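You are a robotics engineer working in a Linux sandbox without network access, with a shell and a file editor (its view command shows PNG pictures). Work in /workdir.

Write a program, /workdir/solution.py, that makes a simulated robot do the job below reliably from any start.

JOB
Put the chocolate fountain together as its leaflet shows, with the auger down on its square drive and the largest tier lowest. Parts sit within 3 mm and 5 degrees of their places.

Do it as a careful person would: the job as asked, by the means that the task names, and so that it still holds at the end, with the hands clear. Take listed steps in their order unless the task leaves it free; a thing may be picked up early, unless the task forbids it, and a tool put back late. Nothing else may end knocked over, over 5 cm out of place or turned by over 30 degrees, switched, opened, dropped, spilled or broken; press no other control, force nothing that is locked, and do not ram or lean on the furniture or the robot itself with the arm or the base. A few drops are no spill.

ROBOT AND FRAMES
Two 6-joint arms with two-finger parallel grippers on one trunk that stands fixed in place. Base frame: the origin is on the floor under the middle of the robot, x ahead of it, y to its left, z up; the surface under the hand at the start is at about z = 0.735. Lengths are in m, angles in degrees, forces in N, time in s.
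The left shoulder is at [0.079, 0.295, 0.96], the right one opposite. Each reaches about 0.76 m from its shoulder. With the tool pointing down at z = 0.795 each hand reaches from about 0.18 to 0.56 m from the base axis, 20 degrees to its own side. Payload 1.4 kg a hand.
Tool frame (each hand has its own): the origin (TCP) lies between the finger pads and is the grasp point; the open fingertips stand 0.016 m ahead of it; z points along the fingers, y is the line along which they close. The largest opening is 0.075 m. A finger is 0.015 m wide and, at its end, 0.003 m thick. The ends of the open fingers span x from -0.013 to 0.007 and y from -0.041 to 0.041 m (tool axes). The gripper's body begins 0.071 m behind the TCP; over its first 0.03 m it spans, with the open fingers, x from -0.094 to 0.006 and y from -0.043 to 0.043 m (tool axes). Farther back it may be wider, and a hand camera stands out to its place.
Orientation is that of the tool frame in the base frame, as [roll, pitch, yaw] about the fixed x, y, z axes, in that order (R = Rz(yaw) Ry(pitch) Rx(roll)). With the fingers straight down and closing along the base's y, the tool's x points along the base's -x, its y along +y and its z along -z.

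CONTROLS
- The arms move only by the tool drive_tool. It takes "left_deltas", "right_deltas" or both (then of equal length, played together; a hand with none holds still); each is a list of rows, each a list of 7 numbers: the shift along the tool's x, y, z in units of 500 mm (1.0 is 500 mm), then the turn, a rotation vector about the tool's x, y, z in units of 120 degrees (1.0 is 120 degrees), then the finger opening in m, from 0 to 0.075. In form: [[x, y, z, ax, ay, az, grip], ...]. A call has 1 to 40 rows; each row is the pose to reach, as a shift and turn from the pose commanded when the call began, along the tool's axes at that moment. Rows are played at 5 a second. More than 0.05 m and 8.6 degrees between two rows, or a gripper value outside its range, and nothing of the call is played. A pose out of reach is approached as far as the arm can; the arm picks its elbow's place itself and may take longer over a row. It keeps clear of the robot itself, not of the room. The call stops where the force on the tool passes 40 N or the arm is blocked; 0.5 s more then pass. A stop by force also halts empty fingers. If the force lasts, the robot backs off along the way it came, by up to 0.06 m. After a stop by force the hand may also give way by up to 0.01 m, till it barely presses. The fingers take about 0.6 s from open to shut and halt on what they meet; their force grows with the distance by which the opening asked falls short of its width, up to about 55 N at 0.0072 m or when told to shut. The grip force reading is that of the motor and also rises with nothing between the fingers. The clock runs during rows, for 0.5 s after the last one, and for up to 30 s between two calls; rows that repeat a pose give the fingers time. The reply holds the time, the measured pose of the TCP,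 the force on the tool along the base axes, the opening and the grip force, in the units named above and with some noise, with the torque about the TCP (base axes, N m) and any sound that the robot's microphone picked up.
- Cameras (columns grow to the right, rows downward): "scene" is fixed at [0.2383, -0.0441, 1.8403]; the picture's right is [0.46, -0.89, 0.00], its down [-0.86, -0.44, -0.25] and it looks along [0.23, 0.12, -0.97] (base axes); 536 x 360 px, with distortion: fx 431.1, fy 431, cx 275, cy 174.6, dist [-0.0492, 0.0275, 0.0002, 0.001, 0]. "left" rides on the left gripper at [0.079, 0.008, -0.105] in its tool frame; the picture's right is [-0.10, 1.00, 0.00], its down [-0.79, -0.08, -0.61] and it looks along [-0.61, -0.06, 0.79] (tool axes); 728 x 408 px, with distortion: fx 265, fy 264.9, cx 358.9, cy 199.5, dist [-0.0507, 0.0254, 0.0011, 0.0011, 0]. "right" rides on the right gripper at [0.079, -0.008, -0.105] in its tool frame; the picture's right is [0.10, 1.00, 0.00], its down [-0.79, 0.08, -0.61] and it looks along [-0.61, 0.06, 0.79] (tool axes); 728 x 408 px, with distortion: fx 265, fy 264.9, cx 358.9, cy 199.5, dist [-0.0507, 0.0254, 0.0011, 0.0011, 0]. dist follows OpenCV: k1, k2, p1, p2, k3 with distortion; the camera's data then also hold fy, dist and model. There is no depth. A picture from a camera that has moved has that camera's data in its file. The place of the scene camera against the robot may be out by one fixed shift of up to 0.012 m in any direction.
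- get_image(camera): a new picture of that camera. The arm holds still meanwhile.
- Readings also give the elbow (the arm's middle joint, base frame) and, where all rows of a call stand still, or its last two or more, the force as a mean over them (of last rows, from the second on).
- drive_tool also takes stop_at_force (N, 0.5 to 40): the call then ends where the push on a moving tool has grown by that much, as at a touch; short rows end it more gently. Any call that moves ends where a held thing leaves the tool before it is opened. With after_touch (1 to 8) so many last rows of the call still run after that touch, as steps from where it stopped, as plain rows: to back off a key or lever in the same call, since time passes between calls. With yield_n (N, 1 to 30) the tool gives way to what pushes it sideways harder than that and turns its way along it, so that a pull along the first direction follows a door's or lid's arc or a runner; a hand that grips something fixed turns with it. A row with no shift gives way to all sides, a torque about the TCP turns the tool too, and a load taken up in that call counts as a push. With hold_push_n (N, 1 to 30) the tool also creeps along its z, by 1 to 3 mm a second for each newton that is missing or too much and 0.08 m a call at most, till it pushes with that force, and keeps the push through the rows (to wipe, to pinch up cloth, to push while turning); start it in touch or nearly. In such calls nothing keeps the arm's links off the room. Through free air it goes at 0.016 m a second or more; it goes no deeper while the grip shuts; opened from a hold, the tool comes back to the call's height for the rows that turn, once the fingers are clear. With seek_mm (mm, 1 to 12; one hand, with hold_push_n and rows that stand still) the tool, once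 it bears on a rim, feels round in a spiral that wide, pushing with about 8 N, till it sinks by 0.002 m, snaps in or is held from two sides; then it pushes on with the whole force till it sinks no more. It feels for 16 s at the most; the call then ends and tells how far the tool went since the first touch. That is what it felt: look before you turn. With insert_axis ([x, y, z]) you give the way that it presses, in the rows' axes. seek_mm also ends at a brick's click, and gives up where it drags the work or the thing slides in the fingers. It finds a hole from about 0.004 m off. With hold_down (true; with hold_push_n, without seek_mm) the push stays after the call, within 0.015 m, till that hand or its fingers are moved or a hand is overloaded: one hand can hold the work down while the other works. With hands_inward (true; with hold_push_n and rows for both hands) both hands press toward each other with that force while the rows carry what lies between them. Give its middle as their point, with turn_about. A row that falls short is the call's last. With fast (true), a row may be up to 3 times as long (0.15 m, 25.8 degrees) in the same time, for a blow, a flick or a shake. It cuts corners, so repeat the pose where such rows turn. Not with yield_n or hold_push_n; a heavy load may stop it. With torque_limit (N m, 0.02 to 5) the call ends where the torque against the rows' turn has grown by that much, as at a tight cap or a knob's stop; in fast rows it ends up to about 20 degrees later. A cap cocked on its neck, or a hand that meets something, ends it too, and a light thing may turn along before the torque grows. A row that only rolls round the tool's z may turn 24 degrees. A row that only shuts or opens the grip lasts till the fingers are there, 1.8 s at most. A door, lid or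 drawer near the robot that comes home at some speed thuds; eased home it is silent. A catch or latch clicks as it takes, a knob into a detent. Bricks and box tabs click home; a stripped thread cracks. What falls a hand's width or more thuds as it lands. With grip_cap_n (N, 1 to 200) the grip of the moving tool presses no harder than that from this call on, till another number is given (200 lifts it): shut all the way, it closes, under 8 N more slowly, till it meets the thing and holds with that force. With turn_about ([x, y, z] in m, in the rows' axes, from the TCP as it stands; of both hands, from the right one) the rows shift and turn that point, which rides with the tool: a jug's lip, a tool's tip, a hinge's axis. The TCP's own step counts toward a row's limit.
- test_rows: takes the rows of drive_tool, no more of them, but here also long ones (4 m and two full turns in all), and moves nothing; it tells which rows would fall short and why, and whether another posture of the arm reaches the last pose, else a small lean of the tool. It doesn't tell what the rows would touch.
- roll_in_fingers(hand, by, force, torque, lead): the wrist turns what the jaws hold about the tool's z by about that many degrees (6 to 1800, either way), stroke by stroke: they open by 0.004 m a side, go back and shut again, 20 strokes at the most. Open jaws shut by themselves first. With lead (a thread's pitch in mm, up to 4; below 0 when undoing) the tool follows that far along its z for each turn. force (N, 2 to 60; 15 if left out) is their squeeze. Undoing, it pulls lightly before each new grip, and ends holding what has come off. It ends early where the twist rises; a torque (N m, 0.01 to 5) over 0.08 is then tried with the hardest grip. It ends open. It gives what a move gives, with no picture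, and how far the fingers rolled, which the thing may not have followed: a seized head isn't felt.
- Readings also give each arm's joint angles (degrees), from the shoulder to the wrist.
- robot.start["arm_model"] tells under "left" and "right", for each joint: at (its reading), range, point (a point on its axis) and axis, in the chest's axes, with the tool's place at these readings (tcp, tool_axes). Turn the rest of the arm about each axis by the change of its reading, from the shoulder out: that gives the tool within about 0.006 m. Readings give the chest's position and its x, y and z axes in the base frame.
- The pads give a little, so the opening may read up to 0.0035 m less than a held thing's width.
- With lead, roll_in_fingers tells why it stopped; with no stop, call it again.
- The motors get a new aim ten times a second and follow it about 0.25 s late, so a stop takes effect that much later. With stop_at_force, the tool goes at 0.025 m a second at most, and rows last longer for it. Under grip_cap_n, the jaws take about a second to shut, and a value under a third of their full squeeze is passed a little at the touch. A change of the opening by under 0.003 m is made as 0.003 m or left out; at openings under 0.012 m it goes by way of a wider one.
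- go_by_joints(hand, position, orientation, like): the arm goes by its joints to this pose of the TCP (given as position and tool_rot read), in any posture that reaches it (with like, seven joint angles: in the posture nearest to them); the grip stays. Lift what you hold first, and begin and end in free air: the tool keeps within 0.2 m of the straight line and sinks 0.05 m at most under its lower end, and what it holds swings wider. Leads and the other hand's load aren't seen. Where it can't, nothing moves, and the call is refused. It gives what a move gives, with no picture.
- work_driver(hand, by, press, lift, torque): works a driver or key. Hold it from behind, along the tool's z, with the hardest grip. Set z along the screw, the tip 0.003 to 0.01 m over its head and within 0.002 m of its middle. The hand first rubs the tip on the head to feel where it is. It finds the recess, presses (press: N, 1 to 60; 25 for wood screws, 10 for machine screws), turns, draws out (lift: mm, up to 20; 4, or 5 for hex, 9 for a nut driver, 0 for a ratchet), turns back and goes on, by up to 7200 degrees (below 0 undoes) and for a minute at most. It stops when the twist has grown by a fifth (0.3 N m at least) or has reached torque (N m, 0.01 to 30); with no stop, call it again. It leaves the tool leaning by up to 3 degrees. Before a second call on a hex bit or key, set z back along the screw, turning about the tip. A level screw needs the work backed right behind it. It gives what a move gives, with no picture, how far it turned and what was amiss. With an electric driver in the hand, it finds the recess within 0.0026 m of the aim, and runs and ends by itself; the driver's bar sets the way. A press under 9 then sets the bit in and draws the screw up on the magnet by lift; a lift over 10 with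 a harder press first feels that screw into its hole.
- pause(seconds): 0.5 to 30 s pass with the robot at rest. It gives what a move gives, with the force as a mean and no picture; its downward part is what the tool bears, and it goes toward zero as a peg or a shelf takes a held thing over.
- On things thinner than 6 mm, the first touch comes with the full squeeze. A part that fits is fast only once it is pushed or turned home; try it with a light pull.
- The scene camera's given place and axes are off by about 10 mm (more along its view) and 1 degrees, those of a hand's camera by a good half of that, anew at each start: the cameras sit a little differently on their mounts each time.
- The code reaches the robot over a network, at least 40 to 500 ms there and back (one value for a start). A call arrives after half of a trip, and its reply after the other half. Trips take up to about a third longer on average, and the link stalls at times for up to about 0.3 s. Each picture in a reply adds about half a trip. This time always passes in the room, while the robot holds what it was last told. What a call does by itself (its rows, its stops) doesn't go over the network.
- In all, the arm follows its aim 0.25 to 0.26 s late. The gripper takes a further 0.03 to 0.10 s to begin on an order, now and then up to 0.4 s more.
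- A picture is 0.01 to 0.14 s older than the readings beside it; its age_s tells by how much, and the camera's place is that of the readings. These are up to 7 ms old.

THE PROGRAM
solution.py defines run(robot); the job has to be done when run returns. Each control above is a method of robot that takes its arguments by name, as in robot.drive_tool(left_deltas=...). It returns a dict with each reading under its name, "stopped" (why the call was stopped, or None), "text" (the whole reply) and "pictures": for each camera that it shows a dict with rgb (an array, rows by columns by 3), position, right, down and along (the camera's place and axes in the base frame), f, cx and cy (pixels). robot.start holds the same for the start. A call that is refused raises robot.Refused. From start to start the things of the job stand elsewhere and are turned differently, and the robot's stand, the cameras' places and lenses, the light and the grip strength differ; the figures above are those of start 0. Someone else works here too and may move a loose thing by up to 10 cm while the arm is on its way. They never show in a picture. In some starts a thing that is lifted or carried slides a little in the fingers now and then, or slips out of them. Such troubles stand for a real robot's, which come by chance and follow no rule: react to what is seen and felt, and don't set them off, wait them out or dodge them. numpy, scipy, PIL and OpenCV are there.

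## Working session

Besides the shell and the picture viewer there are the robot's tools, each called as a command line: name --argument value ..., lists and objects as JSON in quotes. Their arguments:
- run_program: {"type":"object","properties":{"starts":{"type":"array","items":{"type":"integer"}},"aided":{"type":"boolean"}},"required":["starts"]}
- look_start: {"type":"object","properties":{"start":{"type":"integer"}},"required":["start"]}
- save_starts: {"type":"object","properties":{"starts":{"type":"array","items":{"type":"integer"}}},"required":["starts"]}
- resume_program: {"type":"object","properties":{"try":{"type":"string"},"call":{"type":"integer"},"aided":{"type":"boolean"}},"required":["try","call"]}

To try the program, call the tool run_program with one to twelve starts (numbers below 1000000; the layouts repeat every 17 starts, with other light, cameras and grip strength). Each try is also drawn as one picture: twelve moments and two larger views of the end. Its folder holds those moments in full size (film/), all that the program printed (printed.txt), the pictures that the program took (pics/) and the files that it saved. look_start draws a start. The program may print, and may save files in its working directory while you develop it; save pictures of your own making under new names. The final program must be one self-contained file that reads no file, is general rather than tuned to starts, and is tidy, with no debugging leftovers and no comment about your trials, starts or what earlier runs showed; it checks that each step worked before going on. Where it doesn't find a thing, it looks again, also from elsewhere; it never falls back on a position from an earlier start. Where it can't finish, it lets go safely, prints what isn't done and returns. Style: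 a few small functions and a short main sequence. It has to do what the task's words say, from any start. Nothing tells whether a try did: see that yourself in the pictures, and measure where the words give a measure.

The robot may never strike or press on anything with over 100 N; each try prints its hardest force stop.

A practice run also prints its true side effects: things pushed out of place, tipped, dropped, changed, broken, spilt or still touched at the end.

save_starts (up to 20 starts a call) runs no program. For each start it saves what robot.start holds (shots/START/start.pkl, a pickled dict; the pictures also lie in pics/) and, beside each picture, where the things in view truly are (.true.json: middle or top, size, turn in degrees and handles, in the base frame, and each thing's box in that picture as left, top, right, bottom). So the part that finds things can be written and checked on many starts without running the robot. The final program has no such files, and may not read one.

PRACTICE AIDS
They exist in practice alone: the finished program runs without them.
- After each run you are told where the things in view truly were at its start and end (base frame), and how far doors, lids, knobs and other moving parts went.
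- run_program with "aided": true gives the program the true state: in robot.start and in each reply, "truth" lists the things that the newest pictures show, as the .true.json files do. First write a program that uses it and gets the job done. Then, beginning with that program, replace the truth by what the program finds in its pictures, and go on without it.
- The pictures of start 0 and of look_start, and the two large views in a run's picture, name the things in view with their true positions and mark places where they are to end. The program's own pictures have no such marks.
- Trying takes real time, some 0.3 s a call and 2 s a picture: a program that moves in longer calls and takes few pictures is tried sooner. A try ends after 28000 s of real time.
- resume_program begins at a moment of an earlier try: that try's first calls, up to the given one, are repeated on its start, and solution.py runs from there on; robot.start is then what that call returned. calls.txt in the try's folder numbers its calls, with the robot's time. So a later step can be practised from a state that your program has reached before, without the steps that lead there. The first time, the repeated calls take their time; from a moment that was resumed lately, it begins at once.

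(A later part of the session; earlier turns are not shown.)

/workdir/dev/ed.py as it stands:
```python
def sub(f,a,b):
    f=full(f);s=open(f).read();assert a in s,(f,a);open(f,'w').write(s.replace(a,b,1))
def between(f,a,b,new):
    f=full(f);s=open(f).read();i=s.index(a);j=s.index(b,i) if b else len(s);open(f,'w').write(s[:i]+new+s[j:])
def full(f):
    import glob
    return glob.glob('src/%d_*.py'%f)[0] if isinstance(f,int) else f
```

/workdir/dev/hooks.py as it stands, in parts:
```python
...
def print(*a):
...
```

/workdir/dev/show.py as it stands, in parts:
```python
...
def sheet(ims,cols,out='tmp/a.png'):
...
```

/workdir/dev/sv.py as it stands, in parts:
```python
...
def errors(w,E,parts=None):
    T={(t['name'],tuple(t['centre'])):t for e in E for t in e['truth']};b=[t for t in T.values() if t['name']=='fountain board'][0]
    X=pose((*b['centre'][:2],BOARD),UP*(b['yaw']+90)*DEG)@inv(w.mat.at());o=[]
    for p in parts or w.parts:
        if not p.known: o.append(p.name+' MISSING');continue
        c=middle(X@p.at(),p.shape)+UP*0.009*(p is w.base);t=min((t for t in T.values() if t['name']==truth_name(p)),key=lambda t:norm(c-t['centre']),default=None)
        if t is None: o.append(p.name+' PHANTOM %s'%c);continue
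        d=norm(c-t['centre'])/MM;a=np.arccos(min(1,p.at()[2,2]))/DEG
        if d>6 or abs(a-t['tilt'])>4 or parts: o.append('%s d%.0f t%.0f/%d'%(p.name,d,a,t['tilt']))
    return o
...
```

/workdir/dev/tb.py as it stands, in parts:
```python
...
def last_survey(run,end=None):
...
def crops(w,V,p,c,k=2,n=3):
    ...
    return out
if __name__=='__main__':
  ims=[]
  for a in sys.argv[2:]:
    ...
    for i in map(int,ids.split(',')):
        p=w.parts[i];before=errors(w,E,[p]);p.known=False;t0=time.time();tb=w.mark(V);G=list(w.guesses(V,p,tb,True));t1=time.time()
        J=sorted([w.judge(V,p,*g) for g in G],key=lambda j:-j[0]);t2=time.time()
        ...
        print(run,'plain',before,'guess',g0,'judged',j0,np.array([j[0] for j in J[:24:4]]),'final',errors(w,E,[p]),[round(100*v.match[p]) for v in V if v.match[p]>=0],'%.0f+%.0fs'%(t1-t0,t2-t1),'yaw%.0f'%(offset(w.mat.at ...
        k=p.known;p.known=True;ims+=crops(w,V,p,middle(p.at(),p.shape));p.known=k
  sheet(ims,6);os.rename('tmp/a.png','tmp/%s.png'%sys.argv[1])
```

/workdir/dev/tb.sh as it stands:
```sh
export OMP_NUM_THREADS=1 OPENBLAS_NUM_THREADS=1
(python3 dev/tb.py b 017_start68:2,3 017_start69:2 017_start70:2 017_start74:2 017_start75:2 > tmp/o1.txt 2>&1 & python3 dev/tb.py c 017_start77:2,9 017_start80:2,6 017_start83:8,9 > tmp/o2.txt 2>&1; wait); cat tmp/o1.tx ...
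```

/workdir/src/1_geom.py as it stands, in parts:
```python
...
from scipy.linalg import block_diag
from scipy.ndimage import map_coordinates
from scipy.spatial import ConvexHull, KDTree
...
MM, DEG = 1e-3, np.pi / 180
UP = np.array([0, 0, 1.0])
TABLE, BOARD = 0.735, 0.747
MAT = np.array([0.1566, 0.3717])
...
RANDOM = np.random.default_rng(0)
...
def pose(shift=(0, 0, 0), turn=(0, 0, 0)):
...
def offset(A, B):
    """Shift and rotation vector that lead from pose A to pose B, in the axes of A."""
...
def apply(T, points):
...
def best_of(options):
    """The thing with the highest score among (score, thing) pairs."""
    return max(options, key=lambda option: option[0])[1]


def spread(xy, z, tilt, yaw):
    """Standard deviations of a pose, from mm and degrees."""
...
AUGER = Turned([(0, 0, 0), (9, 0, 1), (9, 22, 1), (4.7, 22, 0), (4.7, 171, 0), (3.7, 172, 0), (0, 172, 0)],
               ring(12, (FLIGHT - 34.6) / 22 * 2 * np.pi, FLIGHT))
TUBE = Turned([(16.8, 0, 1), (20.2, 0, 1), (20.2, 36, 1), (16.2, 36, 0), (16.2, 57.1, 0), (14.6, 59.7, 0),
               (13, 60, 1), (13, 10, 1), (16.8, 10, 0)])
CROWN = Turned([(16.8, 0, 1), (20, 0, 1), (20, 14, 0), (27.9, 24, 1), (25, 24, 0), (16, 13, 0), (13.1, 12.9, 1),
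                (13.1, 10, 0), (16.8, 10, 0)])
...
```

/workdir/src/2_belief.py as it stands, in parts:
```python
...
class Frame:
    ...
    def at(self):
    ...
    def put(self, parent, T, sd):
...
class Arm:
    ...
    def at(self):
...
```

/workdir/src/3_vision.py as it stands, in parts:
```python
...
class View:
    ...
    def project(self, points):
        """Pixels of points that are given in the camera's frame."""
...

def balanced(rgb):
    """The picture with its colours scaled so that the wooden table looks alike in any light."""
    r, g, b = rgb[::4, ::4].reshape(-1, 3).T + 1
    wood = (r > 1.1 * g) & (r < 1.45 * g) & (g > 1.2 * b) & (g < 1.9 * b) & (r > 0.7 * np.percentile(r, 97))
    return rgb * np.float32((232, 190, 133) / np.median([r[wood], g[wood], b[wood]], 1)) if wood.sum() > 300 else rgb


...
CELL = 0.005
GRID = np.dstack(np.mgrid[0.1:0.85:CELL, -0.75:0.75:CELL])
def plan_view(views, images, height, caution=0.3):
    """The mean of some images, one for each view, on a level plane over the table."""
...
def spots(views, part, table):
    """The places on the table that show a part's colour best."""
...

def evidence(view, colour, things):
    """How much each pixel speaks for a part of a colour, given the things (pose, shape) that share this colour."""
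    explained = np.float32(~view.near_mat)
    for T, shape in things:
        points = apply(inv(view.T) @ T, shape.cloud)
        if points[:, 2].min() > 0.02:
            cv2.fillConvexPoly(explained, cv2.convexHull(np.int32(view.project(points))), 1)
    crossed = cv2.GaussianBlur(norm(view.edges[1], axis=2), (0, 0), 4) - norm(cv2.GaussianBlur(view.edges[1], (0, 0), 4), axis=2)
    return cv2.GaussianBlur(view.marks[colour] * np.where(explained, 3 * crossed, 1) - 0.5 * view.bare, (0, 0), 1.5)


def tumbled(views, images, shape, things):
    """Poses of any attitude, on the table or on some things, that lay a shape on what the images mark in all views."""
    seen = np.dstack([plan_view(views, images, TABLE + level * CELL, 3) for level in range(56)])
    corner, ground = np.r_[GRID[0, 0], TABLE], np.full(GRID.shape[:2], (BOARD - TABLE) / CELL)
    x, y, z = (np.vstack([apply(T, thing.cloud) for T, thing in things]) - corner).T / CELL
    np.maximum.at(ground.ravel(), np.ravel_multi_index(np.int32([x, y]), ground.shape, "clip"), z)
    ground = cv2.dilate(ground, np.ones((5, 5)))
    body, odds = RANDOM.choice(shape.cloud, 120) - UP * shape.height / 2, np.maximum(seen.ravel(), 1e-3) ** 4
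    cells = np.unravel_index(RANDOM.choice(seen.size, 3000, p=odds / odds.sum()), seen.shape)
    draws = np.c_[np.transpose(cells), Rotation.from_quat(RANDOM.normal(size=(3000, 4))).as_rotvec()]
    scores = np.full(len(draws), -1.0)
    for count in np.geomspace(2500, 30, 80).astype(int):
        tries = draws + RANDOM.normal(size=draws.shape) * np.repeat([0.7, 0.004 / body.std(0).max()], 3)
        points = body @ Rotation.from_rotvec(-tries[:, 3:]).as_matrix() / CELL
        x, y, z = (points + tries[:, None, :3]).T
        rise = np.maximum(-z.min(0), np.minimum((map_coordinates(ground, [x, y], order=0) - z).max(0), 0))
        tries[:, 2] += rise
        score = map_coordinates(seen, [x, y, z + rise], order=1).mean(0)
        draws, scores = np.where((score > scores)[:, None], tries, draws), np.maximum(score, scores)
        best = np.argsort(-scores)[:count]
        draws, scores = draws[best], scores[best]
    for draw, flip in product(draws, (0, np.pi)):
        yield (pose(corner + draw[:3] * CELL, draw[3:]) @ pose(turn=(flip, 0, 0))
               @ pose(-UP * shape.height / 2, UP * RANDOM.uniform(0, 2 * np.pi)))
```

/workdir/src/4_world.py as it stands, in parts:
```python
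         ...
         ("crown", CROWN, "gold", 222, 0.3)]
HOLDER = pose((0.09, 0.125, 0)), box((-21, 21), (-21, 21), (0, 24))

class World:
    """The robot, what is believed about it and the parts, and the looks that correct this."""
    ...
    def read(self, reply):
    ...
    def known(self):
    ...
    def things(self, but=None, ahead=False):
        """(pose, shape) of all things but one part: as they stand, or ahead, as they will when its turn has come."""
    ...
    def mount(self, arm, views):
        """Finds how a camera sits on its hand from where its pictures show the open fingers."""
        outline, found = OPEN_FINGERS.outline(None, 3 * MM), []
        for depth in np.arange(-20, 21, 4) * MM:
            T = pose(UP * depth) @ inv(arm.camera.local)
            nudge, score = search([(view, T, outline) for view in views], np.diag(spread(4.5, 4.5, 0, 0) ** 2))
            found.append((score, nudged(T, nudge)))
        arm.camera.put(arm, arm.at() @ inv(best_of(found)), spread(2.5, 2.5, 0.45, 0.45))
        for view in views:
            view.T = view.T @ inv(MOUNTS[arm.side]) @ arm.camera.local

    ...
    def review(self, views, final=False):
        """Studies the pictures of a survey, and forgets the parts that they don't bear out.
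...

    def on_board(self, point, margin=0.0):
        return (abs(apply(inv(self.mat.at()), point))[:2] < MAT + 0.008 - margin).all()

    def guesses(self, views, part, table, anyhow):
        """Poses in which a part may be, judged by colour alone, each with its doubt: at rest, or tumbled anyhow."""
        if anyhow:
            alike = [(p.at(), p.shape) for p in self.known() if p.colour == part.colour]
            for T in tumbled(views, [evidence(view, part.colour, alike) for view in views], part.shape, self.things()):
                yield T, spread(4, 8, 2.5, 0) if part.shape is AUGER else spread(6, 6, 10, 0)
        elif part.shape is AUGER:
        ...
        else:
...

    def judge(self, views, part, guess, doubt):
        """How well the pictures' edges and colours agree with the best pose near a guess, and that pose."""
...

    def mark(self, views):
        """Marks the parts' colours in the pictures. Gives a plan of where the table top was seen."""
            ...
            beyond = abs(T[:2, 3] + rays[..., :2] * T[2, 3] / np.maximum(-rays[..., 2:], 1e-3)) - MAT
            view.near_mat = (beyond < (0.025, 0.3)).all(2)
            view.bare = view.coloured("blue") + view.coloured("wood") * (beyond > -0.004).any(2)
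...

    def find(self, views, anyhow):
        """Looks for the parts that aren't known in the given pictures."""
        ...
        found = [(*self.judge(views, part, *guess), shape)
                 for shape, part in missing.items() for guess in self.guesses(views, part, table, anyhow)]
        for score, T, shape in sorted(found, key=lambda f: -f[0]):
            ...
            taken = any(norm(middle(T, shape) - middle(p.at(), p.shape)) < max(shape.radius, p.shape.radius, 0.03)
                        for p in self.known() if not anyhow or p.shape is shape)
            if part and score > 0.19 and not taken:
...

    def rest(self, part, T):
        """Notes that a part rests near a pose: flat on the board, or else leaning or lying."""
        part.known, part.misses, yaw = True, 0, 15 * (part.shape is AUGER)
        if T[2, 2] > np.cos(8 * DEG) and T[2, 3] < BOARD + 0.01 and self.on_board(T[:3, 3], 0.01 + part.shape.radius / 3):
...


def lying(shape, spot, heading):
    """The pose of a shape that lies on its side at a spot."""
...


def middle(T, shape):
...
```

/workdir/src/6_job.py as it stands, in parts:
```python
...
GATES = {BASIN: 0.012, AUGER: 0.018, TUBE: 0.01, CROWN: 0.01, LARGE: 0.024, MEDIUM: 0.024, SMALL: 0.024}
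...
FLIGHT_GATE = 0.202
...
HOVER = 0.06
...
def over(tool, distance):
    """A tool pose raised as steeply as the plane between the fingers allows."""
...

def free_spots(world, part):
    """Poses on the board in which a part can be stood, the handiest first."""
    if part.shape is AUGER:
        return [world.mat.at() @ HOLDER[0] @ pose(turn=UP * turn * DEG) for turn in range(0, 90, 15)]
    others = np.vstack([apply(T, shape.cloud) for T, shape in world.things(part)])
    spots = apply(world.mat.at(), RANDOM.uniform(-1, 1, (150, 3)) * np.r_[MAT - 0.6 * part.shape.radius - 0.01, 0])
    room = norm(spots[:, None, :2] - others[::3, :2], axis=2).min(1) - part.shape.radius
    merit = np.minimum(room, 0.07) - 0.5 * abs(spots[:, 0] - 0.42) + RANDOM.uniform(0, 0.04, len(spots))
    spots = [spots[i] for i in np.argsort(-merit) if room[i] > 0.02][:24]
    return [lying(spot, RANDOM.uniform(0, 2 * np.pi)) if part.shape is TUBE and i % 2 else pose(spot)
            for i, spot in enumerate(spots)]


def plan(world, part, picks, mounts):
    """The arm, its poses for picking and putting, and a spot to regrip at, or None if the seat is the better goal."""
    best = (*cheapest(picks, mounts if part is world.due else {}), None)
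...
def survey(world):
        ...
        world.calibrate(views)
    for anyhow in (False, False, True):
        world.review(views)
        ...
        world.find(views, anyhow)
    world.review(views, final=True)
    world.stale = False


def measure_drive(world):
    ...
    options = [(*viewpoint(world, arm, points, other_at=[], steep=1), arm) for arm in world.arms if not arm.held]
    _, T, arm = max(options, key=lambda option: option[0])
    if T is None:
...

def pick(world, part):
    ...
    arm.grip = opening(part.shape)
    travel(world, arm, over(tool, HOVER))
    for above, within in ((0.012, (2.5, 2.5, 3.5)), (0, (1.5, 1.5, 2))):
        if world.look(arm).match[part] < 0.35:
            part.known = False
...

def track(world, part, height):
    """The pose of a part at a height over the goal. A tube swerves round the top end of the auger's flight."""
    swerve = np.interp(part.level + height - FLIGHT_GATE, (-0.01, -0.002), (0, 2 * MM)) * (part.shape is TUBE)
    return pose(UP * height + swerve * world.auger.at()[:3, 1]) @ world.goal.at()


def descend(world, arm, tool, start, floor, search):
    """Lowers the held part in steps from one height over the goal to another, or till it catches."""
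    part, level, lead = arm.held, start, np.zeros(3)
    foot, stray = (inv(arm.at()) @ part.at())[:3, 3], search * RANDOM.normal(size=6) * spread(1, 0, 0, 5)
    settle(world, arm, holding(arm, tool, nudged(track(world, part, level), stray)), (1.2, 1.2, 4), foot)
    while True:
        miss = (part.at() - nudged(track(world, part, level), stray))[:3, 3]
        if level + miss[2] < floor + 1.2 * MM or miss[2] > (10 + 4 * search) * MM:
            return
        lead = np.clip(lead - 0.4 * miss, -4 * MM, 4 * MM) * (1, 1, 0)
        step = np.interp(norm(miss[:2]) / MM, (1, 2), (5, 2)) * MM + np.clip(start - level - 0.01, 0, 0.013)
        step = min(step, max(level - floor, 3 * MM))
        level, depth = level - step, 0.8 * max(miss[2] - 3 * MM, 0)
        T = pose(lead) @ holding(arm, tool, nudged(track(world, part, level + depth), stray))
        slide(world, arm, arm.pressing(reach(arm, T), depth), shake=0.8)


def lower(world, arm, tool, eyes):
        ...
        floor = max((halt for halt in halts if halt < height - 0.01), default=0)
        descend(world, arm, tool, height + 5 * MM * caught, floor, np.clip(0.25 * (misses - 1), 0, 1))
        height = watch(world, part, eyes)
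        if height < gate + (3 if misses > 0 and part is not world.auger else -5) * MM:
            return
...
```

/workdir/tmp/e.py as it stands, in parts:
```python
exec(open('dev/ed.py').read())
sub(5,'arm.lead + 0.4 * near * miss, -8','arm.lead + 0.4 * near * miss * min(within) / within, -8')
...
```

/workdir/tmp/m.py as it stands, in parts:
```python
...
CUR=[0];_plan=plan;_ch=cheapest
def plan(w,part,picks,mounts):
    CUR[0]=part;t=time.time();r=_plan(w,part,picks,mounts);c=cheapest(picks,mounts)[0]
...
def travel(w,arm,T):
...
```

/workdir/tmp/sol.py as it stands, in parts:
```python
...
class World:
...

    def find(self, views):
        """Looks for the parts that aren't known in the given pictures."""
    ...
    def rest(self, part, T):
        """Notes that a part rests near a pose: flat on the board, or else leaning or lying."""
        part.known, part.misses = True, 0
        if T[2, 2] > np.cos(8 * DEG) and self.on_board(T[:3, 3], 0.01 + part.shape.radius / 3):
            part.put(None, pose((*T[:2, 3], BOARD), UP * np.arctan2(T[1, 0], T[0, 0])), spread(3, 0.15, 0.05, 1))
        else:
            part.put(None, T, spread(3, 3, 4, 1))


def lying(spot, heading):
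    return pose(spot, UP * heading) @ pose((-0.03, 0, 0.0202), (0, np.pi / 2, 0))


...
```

View /workdir/tmp/b.png

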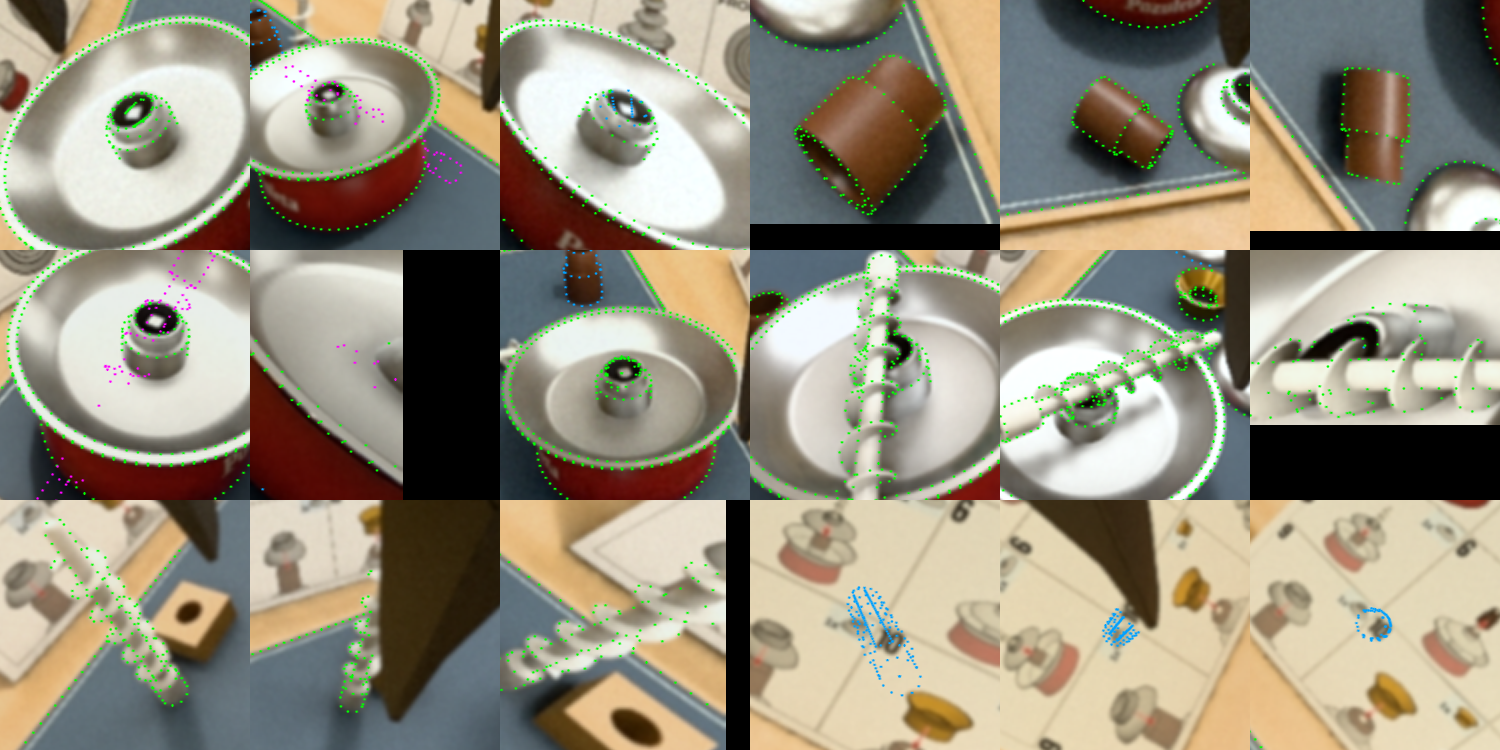

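```bash
cd /workdir && cat > tmp/a.py <<'E'
exec(open('dev/tb.py').read().split("if __name__=='__main__':\n  ims")[0])
ims=[];pics=[]
for run,i,ks in (('017_start69',2,(0,4)),('017_start75',2,(0,4)),('017_start68',2,(1,2)),('017_start83',9,(7,8)),('017_start77',9,(7,3))):
    w,V,E=last_survey(run);w.review(V);w.find(V,False);w.review(V);p=w.parts[i];p.known=False;tb=w.mark(V)
    alike=[(q.at(),q.shape) for q in w.known() if q.colour==p.colour];I=[evidence(v,p.colour,alike) for v in V]
    seen=np.dstack([plan_view(V,I,TABLE+l*CELL,3) for l in range(30)]);m=seen.max(2)*2
    im=np.uint8(255*np.dstack([m*tb,m,tb*0.5]).clip(0,1))[::-1,::-1];ims.append(cv2.resize(im,(500,250)))
    for k in ks: ims.append(cv2.resize(np.uint8((V[k].rgb*0.4+200*np.dstack([0*I[k],I[k].clip(0,1),(-I[k]).clip(0,1)])).clip(0,255))[::-1,::-1],(500,250),interpolation=cv2.INTER_AREA))
sheet(ims,3)
E
export OMP_NUM_THREADS=1 OPENBLAS_NUM_THREADS=1; python3 tmp/a.py
```

```text
(no output)
```

View /workdir/tmp/a.png

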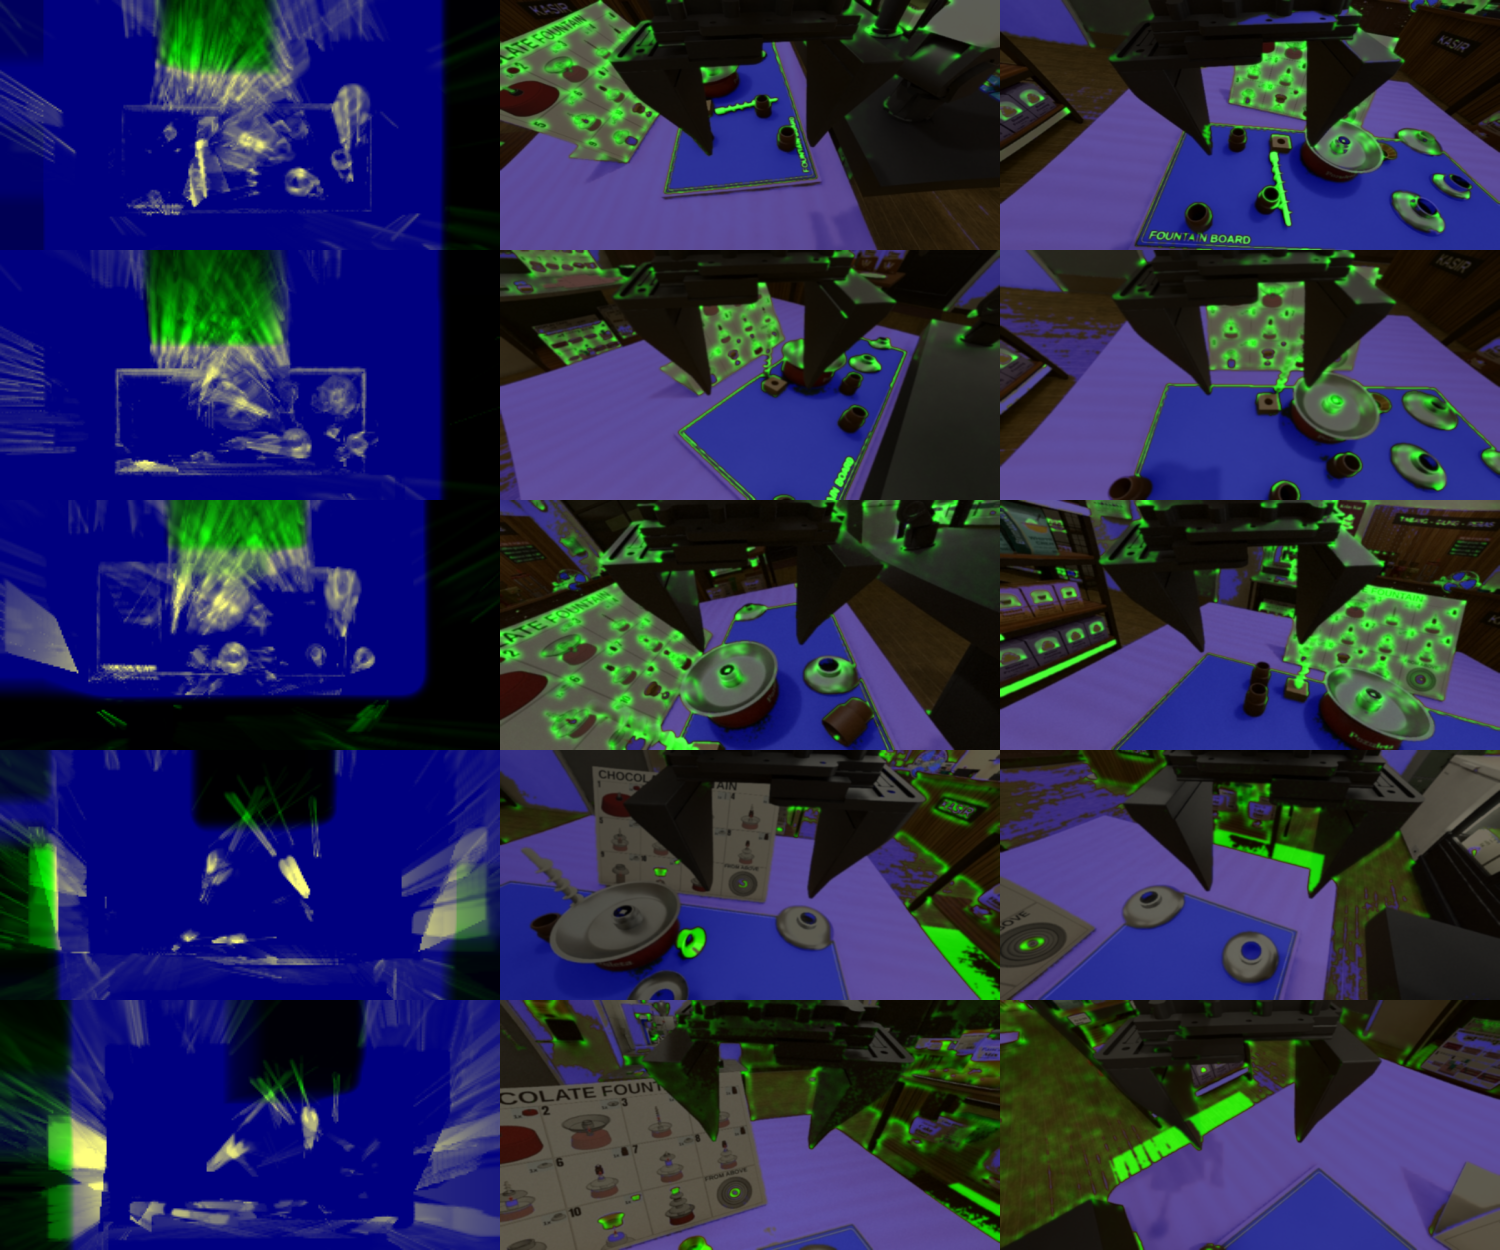

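```bash
cd /workdir && python3 - <<'E'
exec(open('dev/ed.py').read())
between(3,"def evidence(",None,'''def evidence(view, colour, things):
    """How much each pixel speaks for a part of a colour. Before things of the same colour, only crossing edges do."""
    explained, edges = np.float32(~view.near_mat), view.edges[1]
    for T, shape in things:
        points = apply(inv(view.T) @ T, shape.cloud)
        if points[:, 2].min() > 0.02:
            cv2.fillConvexPoly(explained, cv2.convexHull(np.int32(view.project(points))), 1)
    crossing = blurred(norm(edges, axis=2), 4) - norm(blurred(edges, 4), axis=2)
    return blurred(view.marks[colour] * np.where(explained, 2.5 * crossing, 1) - 0.4 * view.bare, 1.5)


def tumbled(seen, shape, things):
    """Poses of any attitude, on the table or on some things, in which a shape fills the best cells of a space."""
    corner, filled = np.r_[GRID[0, 0], TABLE], np.zeros(seen.shape, bool)
    cells = (np.vstack([apply(T, thing.cloud) for T, thing in things]) - corner) / CELL + 0.5
    filled.flat[np.ravel_multi_index(np.int32(cells.T), seen.shape, "clip")] = True
    ground = maximum_filter((filled * np.arange(seen.shape[2])).max(2, initial=3), 5)
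    seen = np.where(maximum_filter(filled, (3, 3, 1)), -0.3, seen)
    body, odds = RANDOM.choice(shape.cloud, 120) - UP * shape.height / 2, np.maximum(seen.ravel(), 1e-3) ** 4
    cells = np.unravel_index(RANDOM.choice(seen.size, 4000, p=odds / odds.sum()), seen.shape)
    draws, scores = np.c_[np.transpose(cells), RANDOM.uniform(-1.6, 1.6, (4000, 3)) * (1, 1, 0)], -np.ones(4000)
    for count in np.geomspace(3500, 40, 80).astype(int):
        tries = draws + RANDOM.normal(size=draws.shape) * (0.7, 0.7, 0.7, 0.012 / shape.height, 0.012 / shape.height, 0)
        x, y, z = (body @ Rotation.from_rotvec(-tries[:, 3:]).as_matrix() / CELL + tries[:, None, :3]).T
        rise = np.maximum(-z.min(0), np.minimum((map_coordinates(ground, [x, y], order=0) - z).max(0), 0))
        tries[:, 2] += rise
        score = map_coordinates(seen, [x, y, z + rise], order=1).mean(0)
        draws, scores = np.where((score > scores)[:, None], tries, draws), np.maximum(score, scores)
        order = np.argsort(-scores)
        unlike = np.unique(draws[order] // (5, 5, 5, 0.5, 0.5, 1), axis=0, return_index=True)[1]
        draws, scores = (values[order[np.sort(unlike)[:count]]] for values in (draws, scores))
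    for draw, flip in product(draws, (0, np.pi)):
        yield pose(corner + draw[:3] * CELL, draw[3:]) @ pose(turn=(flip, 0, 0)) @ pose(-UP * shape.height / 2)

''')
sub(3,'''def balanced(rgb):''','''def blurred(image, pixels):
    return cv2.GaussianBlur(image, (0, 0), pixels)


def balanced(rgb):''')
import re
for f in (full(3),full(4)):
    s=open(f).read()
    s=re.sub(r'cv2\.GaussianBlur\(((?:[^()]|\((?:[^()]|\([^()]*\))*\))*?), \(0, 0\), ',lambda m:m.group(0) if m.group(1)=='image' else 'blurred(%s, '%m.group(1),s);open(f,'w').write(s)
sub(1,"import map_coordinates","import map_coordinates, maximum_filter")
between(4,"    def guesses(self, views, part, table, anyhow):","    def judge(",'''    def guesses(self, views, part, table):
        """Poses in which a part may stand or lie, judged by colour alone, each with its doubt."""
        if part.shape is AUGER:
            yield self.mat.at() @ HOLDER[0], spread(1, 0, 0.5, 0)
            return
        for x, y in spots(views, part, table):
            spot = np.array([x, y, BOARD if self.on_board(np.array([x, y, BOARD])) else TABLE])
            flat = self.on_board(spot, 0.02 + part.shape.radius / 3)
            yield pose(spot), spread(10, 1, 1, 0) if flat else spread(8, 6, 7, 0)
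            for heading in range(0, 360 * (part.shape is TUBE), 30):
                yield lying(TUBE, spot, heading * DEG), spread(8, 6, 7, 0)

''')
sub(4,"(beyond < (0.025, 0.3))","(beyond < SURROUND)")
sub(4,"HOLDER = ","SURROUND = np.array([0.03, 0.17])\nHOLDER = ")
sub(4,"return (abs(apply(inv(self.mat.at()), point))[:2] < MAT + 0.008 - margin).all()","return (abs(apply(inv(self.mat.at()), points))[..., :2] < MAT + 0.008 - margin).all(-1)")
sub(4,"def on_board(self, point,","def on_board(self, points,")
sub(4,"def find(self, views, anyhow):","def find(self, views):")
sub(4,"self.guesses(views, part, table, anyhow)","self.guesses(views, part, table)")
sub(4," if not anyhow or p.shape is shape)",")")
sub(4,'''    def rest(self, part, T):''','''    def recover(self, views, part):
        """Looks for a part that has fallen: onto the fountain, or anywhere else and in any attitude."""
        alike = [(p.at(), p.shape) for p in self.known() if p.colour == part.colour]
        images = [evidence(view, part.colour, alike) for view in views]
        seen = np.dstack([plan_view(views, images, TABLE + level * CELL, 3) for level in range(60)])
        seen *= self.on_board(np.pad(GRID, [(0, 0), (0, 0), (0, 1)]), -SURROUND)[..., None]
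        guesses = [self.base.at() @ pose(UP * (part.level + above)) for above in (0, 0.015)]
        doubt = spread(4, 8, 2.5, 0) if part.shape is AUGER else spread(6, 6, 10, 0)
        _, T = best_of(self.judge(views, part, T, doubt) for T in [*guesses, *tumbled(seen, part.shape, self.things())])
        score, T = best_of(self.judge(views, part, T @ pose(turn=UP * turn * DEG), doubt) for turn in range(0, 360, 15))
        if score > 0.25:
            self.rest(part, T)

    def rest(self, part, T):''')
sub(1,'''    """The thing with the highest score among (score, thing) pairs."""
    return max(options, key=lambda option: option[0])[1]''','''    """The option that begins with the highest score."""
    return max(options, key=lambda option: option[0])''')
sub(4,"inv(best_of(found))","inv(best_of(found)[1])")
between(6,"    for anyhow in (False","    world.review(views, final=True)",'''    for attempt in range(3):
        world.review(views)
        if world.known() == world.parts:
            break
        world.find(views)
        if attempt == 1 and world.due and world.base.known and not world.due.known:
            world.recover(views, world.due)
''')
sub(6,"_, T, arm = max(options, key=lambda option: option[0])","_, T, arm = best_of(options)")
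between('dev/tb.py',"        p=w.parts[i];before","        k=p.known",'''        p=w.parts[i];before=errors(w,E,[p]);p.known=False;t0=time.time();J=[];w.judge=lambda *a:J.append(World.judge(w,*a)) or J[-1]
        w.recover(V,p);t1=time.time();k=p.known;w.rest(p,best_of(J[-24:])[1]);j0=errors(w,E,[p]);w.review(V);w.review(V,True);S=np.array([j[0] for j in J]);c=middle(p.at(),p.shape)
        print(run,'first %.2f #%d other %.2f seat %.2f second %.2f'%(S[:-24].max(),S[:-24].argmax(),max([s for s,T in J if norm(middle(T,p.shape)-c)>0.04],default=0),S[:2].max(),S[-24:].max()),j0,'final',errors(w,E,[p]),[round(100*v.match[p]) for v in V if v.match[p]>=0],'%.0fs'%(t1-t0),'yaw%.0f'%(offset(w.mat.at(),p.at())[5]/DEG) if i==2 else '',flush=True)
''')
E
grep -c GaussianBlur src/*; bash dev/tb.sh
```

```text
src/1_geom.py:0
src/2_belief.py:0
src/3_vision.py:1
src/4_world.py:0
src/5_motion.py:0
src/6_job.py:0
Traceback (most recent call last):
  File "/workdir/dev/tb.py", line 18, in <module>
    run,ids=a.split(:);w,V,E=last_survey(run);w.review(V);w.find(V,False);w.review(V)
                                                            ~~~~~~^^^^^^^^^
TypeError: World.find() takes 2 positional arguments but 3 were given
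Traceback (most recent call last):
  File "/workdir/dev/tb.py", line 18, in <module>
    run,ids=a.split(:);w,V,E=last_survey(run);w.review(V);w.find(V,False);w.review(V)
                                                            ~~~~~~^^^^^^^^^
TypeError: World.find() takes 2 positional arguments but 3 were given
```

```bash
cd /workdir && sed -i 's/w.find(V,False)/w.find(V)/' dev/tb.py && bash dev/tb.sh
```

```text
68 first 0.33 #14 other 0.23 seat 0.08 second 0.36 [ d2 t14/17] final [ d8 t13/17] [53, 67, 72, 72, 73] 14s yaw-14
68 first 0.35 #18 other 0.01 seat 0.01 second 0.36 [lower tube d1 t90/90] final [lower tube d1 t89/90] [81, 94, 88, 94] 12s 
69 first 0.56 #7 other 0.45 seat 0.07 second 0.64 [ d3 t90/90] final [ d2 t90/90] [79, 84, 95] 15s yaw-77
70 first 0.50 #4 other 0.31 seat 0.06 second 0.53 [ d2 t95/95] final [ d1 t95/95] [75, 69, 71, 65, 59, 59] 13s yaw10
74 first 0.48 #2 other 0.33 seat 0.07 second 0.49 [ d1 t0/0] final [ d1 t0/0] [65, 76, 72] 12s yaw7
75 first 0.31 #72 other 0.30 seat 0.05 second 0.32 [ d314 t35/0] final [ d314 t34/0] [61, 46, 17] 15s yaw-110
77 first 0.36 #8 other 0.22 seat 0.06 second 0.43 [ d1 t17/17] final [ d2 t17/17] [60, 71, 64, 54] 12s yaw-30
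77 first 0.52 #42 other 0.21 seat 0.01 second 0.60 [crown d1 t157/159] final [crown d1 t157/159] [84, 68, 76, 80, 75] 13s 
80 first 0.42 #17 other 0.33 seat 0.05 second 0.47 [ d0 t0/0] final [ d1 t0/0] [81, 66, 60, 79] 15s yaw-14
80 first 0.50 #77 other 0.00 seat 0.00 second 0.55 [medium tier d0 t0/0] final [medium tier d0 t0/0] [92, 90, 89] 15s 
83 first 0.51 #34 other 0.14 seat 0.00 second 0.50 [small tier d1 t180/180] final [small tier d1 t179/180] [59, 69, 57] 13s 
83 first 0.48 #45 other 0.11 seat 0.11 second 0.53 [crown d2 t73/73] final [crown d5 t74/73] [78, 82, 69] 9s 
```

```bash
cd /workdir && cat > tmp/a.py <<'E'
exec(open('dev/tb.py').read().split("if __name__=='__main__':\n  ims")[0])
w,V,E=last_survey('017_start75');w.review(V);w.find(V);w.review(V);p=w.auger
b=[t for e in E for t in e['truth'] if t['name']=='fountain board'][0];X=w.mat.at()@inv(pose((*b['centre'][:2],BOARD),UP*(b['yaw']+90)*DEG));T=X@pose((0.469,0.117,BOARD))
print([round(w.judge(V,p,T@pose(turn=UP*a*DEG),spread(4,8,2.5,0))[0],2) for a in range(0,360,45)])
ims=[]
for k in range(3):
    p.known=False;J=[];w.judge=lambda *a:J.append((*World.judge(w,*a),a[2])) or J[-1][:2];w.recover(V,p)
    print([(i,round(j[0],2),round(norm(middle(j[2],AUGER)-middle(T,AUGER))/MM)) for i,j in enumerate(J[:-24]) if norm(middle(j[2],AUGER)-middle(T,AUGER))<0.05],errors(w,E,[p]))
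    if k==0: print([(middle(j[2],AUGER)*100).round().astype(int).tolist() for j in J[2:-24:2]]);ims+=crops(w,V,p,middle(p.at(),AUGER),1)
w.rest(p,T);ims+=crops(w,V,p,middle(T,AUGER),1,6);sheet(ims,6)
E
export OMP_NUM_THREADS=1 OPENBLAS_NUM_THREADS=1; python3 tmp/a.py | sed 's/np.float64//g'
```

```text
[(0.32), (0.33), (0.32), (0.26), (0.3), (0.3), (0.32), (0.33)]
[(2, (0.23), 7), (3, (0.23), 7), (4, (0.22), 5), (5, (0.25), 5), (6, (0.1), 16), (7, (0.16), 16), (8, (0.11), 33), (9, (0.11), 33), (10, (0.13), 28), (11, (0.15), 28), (12, (0.21), 13), (13, (0.33), 13), (14, (0.26), 13), (15, (0.23), 13), (16, (0.12), 23), (17, (0.1), 23), (18, (0.19), 7), (19, (0.32), 7), (20, (0.12), 11), (21, (0.14), 11), (22, (0.13), 24), (23, (0.1), 24), (24, (0.07), 10), (25, (0.11), 10), (26, (0.12), 48), (27, (0.11), 48), (30, (0.05), 34), (31, (0.07), 34), (32, (0.09), 28), (33, (0.14), 28), (34, (0.12), 21), (35, (0.07), 21), (36, (0.04), 49), (37, (0.05), 49), (38, (0.12), 36), (39, (0.08), 36), (40, (0.09), 21), (41, (0.08), 21), (42, (0.04), 39), (43, (0.04), 39), (44, (0.08), 36), (45, (0.08), 36), (46, (0.07), 41), (47, (0.07), 41), (48, (0.09), 15), (49, (0.06), 15), (50, (0.06), 47), (51, (0.11), 47), (54, (0.05), 34), (55, (0.05), 34), (56, (0.05), 27), (57, (0.04), 27), (58, (0.07), 23), (59, (0.1), 23), (62, (0.05), 36), (63, (0.03), 36), (70, (0.03), 42), (71, (0.04), 42), (72, (0.08), 45), (73, (0.09), 45), (74, (-0.0), 28), (75, (0.04), 28), (76, (0.04), 46), (77, (0.04), 46), (78, (0.05), 39), (79, (0.03), 39), (80, (0.05), 35), (81, (0.12), 35)] ['auger d2 t0/0']
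[[48, 11, 84], [48, 12, 83], [49, 11, 83], [44, 13, 83], [45, 12, 81], [48, 12, 82], [47, 11, 82], [49, 11, 84], [47, 11, 83], [47, 12, 83], [49, 10, 83], [47, 12, 82], [43, 13, 84], [46, 13, 89], [50, 10, 83], [46, 13, 81], [46, 12, 82], [48, 11, 88], [50, 9, 83], [47, 12, 81], [47, 9, 86], [47, 11, 80], [51, 10, 83], [48, 11, 82], [48, 11, 79], [50, 12, 88], [47, 9, 85], [48, 13, 86], [46, 13, 85], [43, 5, 84], [49, 13, 86], [43, 5, 85], [51, 10, 77], [43, 15, 90], [47, 9, 86], [45, 13, 80], [49, 14, 83], [52, 11, 84], [47, 13, 87], [47, 12, 87]]
[(2, (0.31), 2), (3, (0.27), 2), (4, (0.21), 5), (5, (0.17), 5), (6, (0.21), 4), (7, (0.21), 4), (8, (0.13), 31), (9, (0.14), 31), (10, (0.12), 21), (11, (0.13), 21), (12, (0.11), 14), (13, (0.18), 14), (14, (0.09), 35), (15, (0.09), 35), (16, (0.14), 36), (17, (0.09), 36), (18, (0.11), 14), (19, (0.15), 14), (20, (0.07), 33), (21, (0.09), 33), (22, (0.07), 30), (23, (0.1), 30), (24, (0.09), 20), (25, (0.13), 20), (26, (0.09), 15), (27, (0.1), 15), (28, (0.09), 25), (29, (0.07), 25), (30, (0.09), 24), (31, (0.08), 24), (32, (0.1), 13), (33, (0.09), 13), (36, (0.09), 17), (37, (0.1), 17), (38, (0.09), 28), (39, (0.13), 28), (40, (0.1), 27), (41, (0.1), 27), (46, (0.11), 49), (47, (0.12), 49), (50, (0.08), 27), (51, (0.07), 27), (52, (0.08), 48), (53, (0.07), 48), (54, (0.08), 39), (55, (0.02), 39), (58, (0.1), 41), (59, (0.07), 41), (60, (0.13), 21), (61, (0.1), 21), (62, (0.14), 38), (63, (0.11), 38), (64, (0.04), 39), (65, (0.08), 39), (68, (0.22), 39), (69, (0.15), 39), (70, (0.06), 42), (71, (0.04), 42), (72, (0.09), 32), (73, (0.06), 32), (74, (0.06), 43), (75, (0.06), 43), (76, (0.07), 47), (77, (0.04), 47), (78, (0.12), 34), (79, (0.13), 34), (80, (0.08), 38), (81, (0.06), 38)] ['auger d2 t0/0']
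[(2, (0.33), 4), (3, (0.25), 4), (4, (0.34), 3), (5, (0.26), 3), (6, (0.24), 7), (7, (0.28), 7), (8, (0.26), 7), (9, (0.19), 7), (10, (0.09), 39), (11, (0.1), 39), (12, (0.13), 9), (13, (0.2), 9), (14, (0.12), 30), (15, (0.14), 30), (16, (0.08), 24), (17, (0.08), 24), (18, (0.09), 8), (19, (0.08), 8), (20, (0.05), 29), (21, (0.12), 29), (22, (0.14), 33), (23, (0.08), 33), (24, (0.04), 26), (25, (0.08), 26), (26, (0.14), 8), (27, (0.13), 8), (28, (0.09), 34), (29, (0.12), 34), (30, (0.08), 30), (31, (0.12), 30), (32, (0.14), 29), (33, (0.1), 29), (34, (0.06), 21), (35, (0.11), 21), (36, (0.08), 35), (37, (0.15), 35), (38, (0.13), 29), (39, (0.09), 29), (40, (0.04), 49), (41, (0.03), 49), (42, (0.14), 38), (43, (0.18), 38), (44, (0.14), 33), (45, (0.09), 33), (46, (0.14), 22), (47, (0.11), 22), (52, (0.05), 34), (53, (0.04), 34), (54, (0.08), 24), (55, (0.08), 24), (56, (0.04), 42), (57, (0.06), 42), (60, (0.02), 43), (61, (0.04), 43), (62, (0.09), 39), (63, (0.09), 39), (64, (0.14), 42), (65, (0.1), 42), (70, (0.11), 33), (71, (0.13), 33), (72, (0.06), 34), (73, (0.03), 34), (74, (0.05), 41), (75, (0.03), 41), (76, (0.09), 41), (77, (0.12), 41), (78, (0.09), 30), (79, (0.07), 30), (80, (0.1), 22), (81, (0.06), 22)] ['auger d1 t0/0']
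```

View /workdir/tmp/a.png

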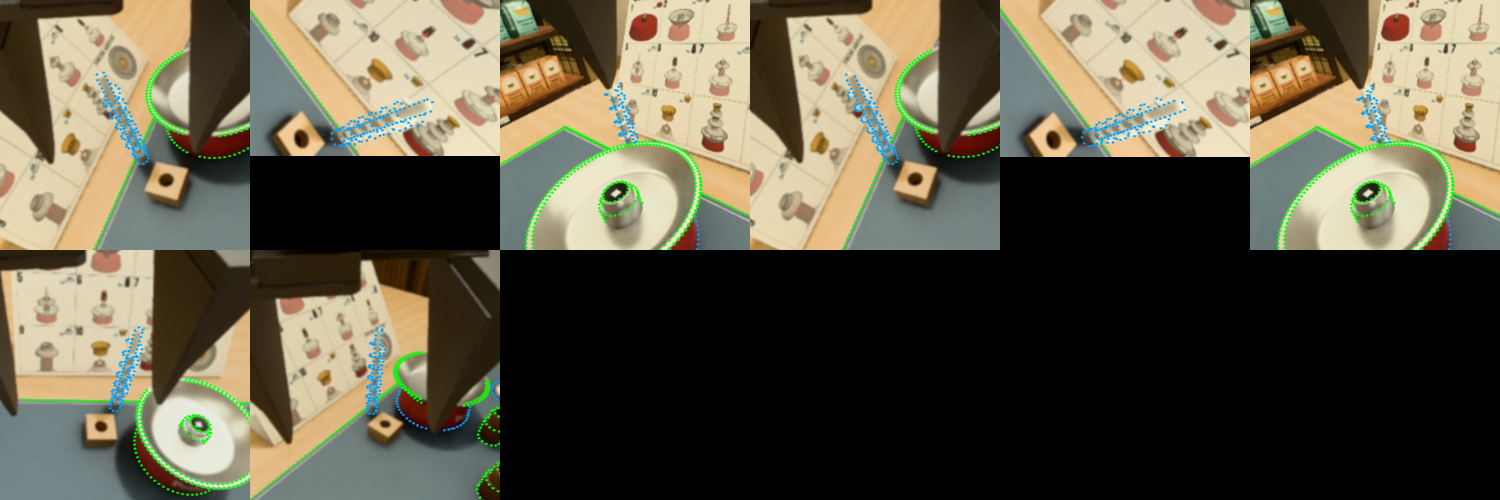

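```bash
cd /workdir && python3 - <<'E'
exec(open('dev/ed.py').read())
between(4,"        _, T = best_of(self.judge(views, part, T, doubt)","        score, T = best_of",'''        found = [self.judge(views, part, T, doubt) for T in [*guesses, *tumbled(seen, part.shape, self.things())]]
        _, T = best_of((score - 0.001 * rank, T) for rank, (score, T) in enumerate(found))
''')
between(4,"        part.known, part.misses, yaw =","def lying(",'''        part.known, part.misses = True, 0
        yaw = 15 if part.shape is AUGER and norm((T - self.mat.at() @ HOLDER[0])[:3, 3]) > 0.01 else 1
        upright = T[2, 2] > np.cos(8 * DEG) and T[2, 3] < BOARD + 0.01
        if upright and self.on_board(T[:3, 3], 0.01 + part.shape.radius / 3):
            part.put(None, pose((*T[:2, 3], BOARD), UP * np.arctan2(T[1, 0], T[0, 0])), spread(3, 0.15, 0.05, yaw))
        else:
            part.put(None, T, spread(3, 3, 4, yaw))


''')
between(6,"def free_spots(","def plan(",'''def free_spots(world, part):
    """Poses on the board in which a part can be left, the handiest first."""
    shape, options = part.shape, []
    others = KDTree(np.vstack([apply(T, thing.cloud)[:, :2] for T, thing in world.things(part)]))
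    for spot in apply(world.mat.at(), RANDOM.uniform(-1, 1, (150, 3)) * np.r_[MAT - 0.6 * shape.radius - 0.01, 0]):
        lies = RANDOM.uniform() < {AUGER: 1, TUBE: 0.5, CROWN: 0.3}.get(shape, 0)
        T = lying(shape, spot, RANDOM.uniform(0, 7)) @ pose(turn=UP * RANDOM.uniform(0, 7)) if lies else pose(spot)
        room = others.query(apply(T, shape.cloud)[:, :2])[0].min()
        if room > 0.02 and world.on_board(apply(T, np.outer([0, shape.height], UP)), 0.02).all():
            options.append((0.5 * abs(spot[0] - 0.42) - min(room, 0.07) + RANDOM.uniform(0, 0.04), T))
    holder = [world.mat.at() @ HOLDER[0] @ pose(turn=UP * turn * DEG) for turn in (0, 30, 60) if shape is AUGER]
    return holder + [T for _, T in sorted(options, key=lambda option: option[0])[:24]]


''')
between(6,"def track(","    foot, stray = ",'''def track(world, part, height):
    """The pose of the held part at a height over the goal.

    A tube swerves round the top end of the auger's flight. At its gate a part keeps a little toward the hand, which
    gives way forward at a touch. Below it, it makes for the base's axis, so that the play of the fits doesn't add up.
    """
    goal, over_gate = world.goal.at(), (height - GATES[part.shape]) / MM
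    swerve = np.interp(part.level + height - FLIGHT_GATE, (-0.01, -0.002), (0, 2 * MM)) * (part.shape is TUBE)
    back = np.interp(over_gate, (-10, -5, 8, 14), (0.5, 1.8, 1.8, 0)) * MM * (part.shape is not AUGER)
    inward = np.interp(over_gate, (-8, -4), (1, 0)) * (world.goal.parent is not None)
    shift = swerve * world.auger.at()[:2, 1] - back * part.parent.at()[:2, 2] + inward * (world.base.at() - goal)[:2, 3]
    return pose((*shift, height)) @ goal


def descend(world, arm, tool, start, floor, misses):
    """Lowers the held part in steps from one height over the goal to another, or till it catches.

    The more often it has caught, the more it is turned and shifted in search of the fit, and the harder it is pressed.
    """
    part, level, lead, search = arm.held, start, np.zeros(3), np.clip(0.25 * (misses - 1), 0, 1)
    twist = (-1) ** misses * misses * (6 if part.shape is AUGER else 1) * DEG
''')
sub(6,"search * RANDOM.normal(size=6) * spread(1, 0, 0, 5)","np.r_[search * RANDOM.normal(size=2) * MM, 0, 0, 0, twist]")
sub(6,"floor, np.clip(0.25 * (misses - 1), 0, 1))","floor, misses)")
sub(6,"(3 if misses > 0 and","(3 if misses > 3 and")
sub(6,'''    travel(world, arm, over(tool, HOVER))
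''','''    travel(world, arm, over(tool, HOVER))
    world.rest(part, part.at())
''')
E
cat tmp/m.py
```

```text
import sys
exec(open('tmp/sol.py').read());exec(open('dev/dbg.py').read());exec(open('dev/mock.py').read())
from collections import defaultdict
class V: match=defaultdict(lambda:0.9)
World.look=lambda s,a:V
def measure_drive(w):
    w.drive_turn=0.0
CUR=[0];_plan=plan;_ch=cheapest
def plan(w,part,picks,mounts):
    CUR[0]=part;t=time.time();r=_plan(w,part,picks,mounts);c=cheapest(picks,mounts)[0]
    if len(picks)>1 or r[3] is not None: print(' %s %s%.0f c%.1f%s'%(part.name[:5],r[0].side[0],np.degrees(np.arctan2(-r[2][2,0],-r[2][2,2])),c,'' if r[3] is None else ' STAGE%s%s'%(r[3][:2,3].round(2),r[3][:3,2].round(1))),end=';',flush=True)
    return r
_w=watchers
def watchers(*a):
    r=_w(*a)
    if len(r)<2: print(' NOWATCH',end='')
    return r
_tr=travel
def travel(w,arm,T):
    try: _tr(w,arm,T)
    except Trouble:
        print('\nTRAVEL',arm.side,arm.at()[:3,3].round(2),T[:3,3].round(2),(arm.joints()/DEG).round(),(reach(arm,T)/DEG).round(),'other',w.other(arm).at()[:3,3].round(2),[why(w,arm,q) for q in np.linspace(arm.joints(),reach(arm,T),7)]);raise SystemError
_W=World
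for s in map(int,sys.argv[1:]):
    World=_W;r,w=truth_world(s);print(s,[p.name for p in w.parts if not p.known],end='')
    if not all(p.known for p in w.parts): print();continue
    r.width=lambda side:GRIPS[CUR[0].shape][1]
    World=lambda r:w
    t=time.time()
    try: run(r)
    except SystemError: pass
    print(' | %.0fs calls %d rows %d'%(time.time()-t,r.n,r.rows))
```

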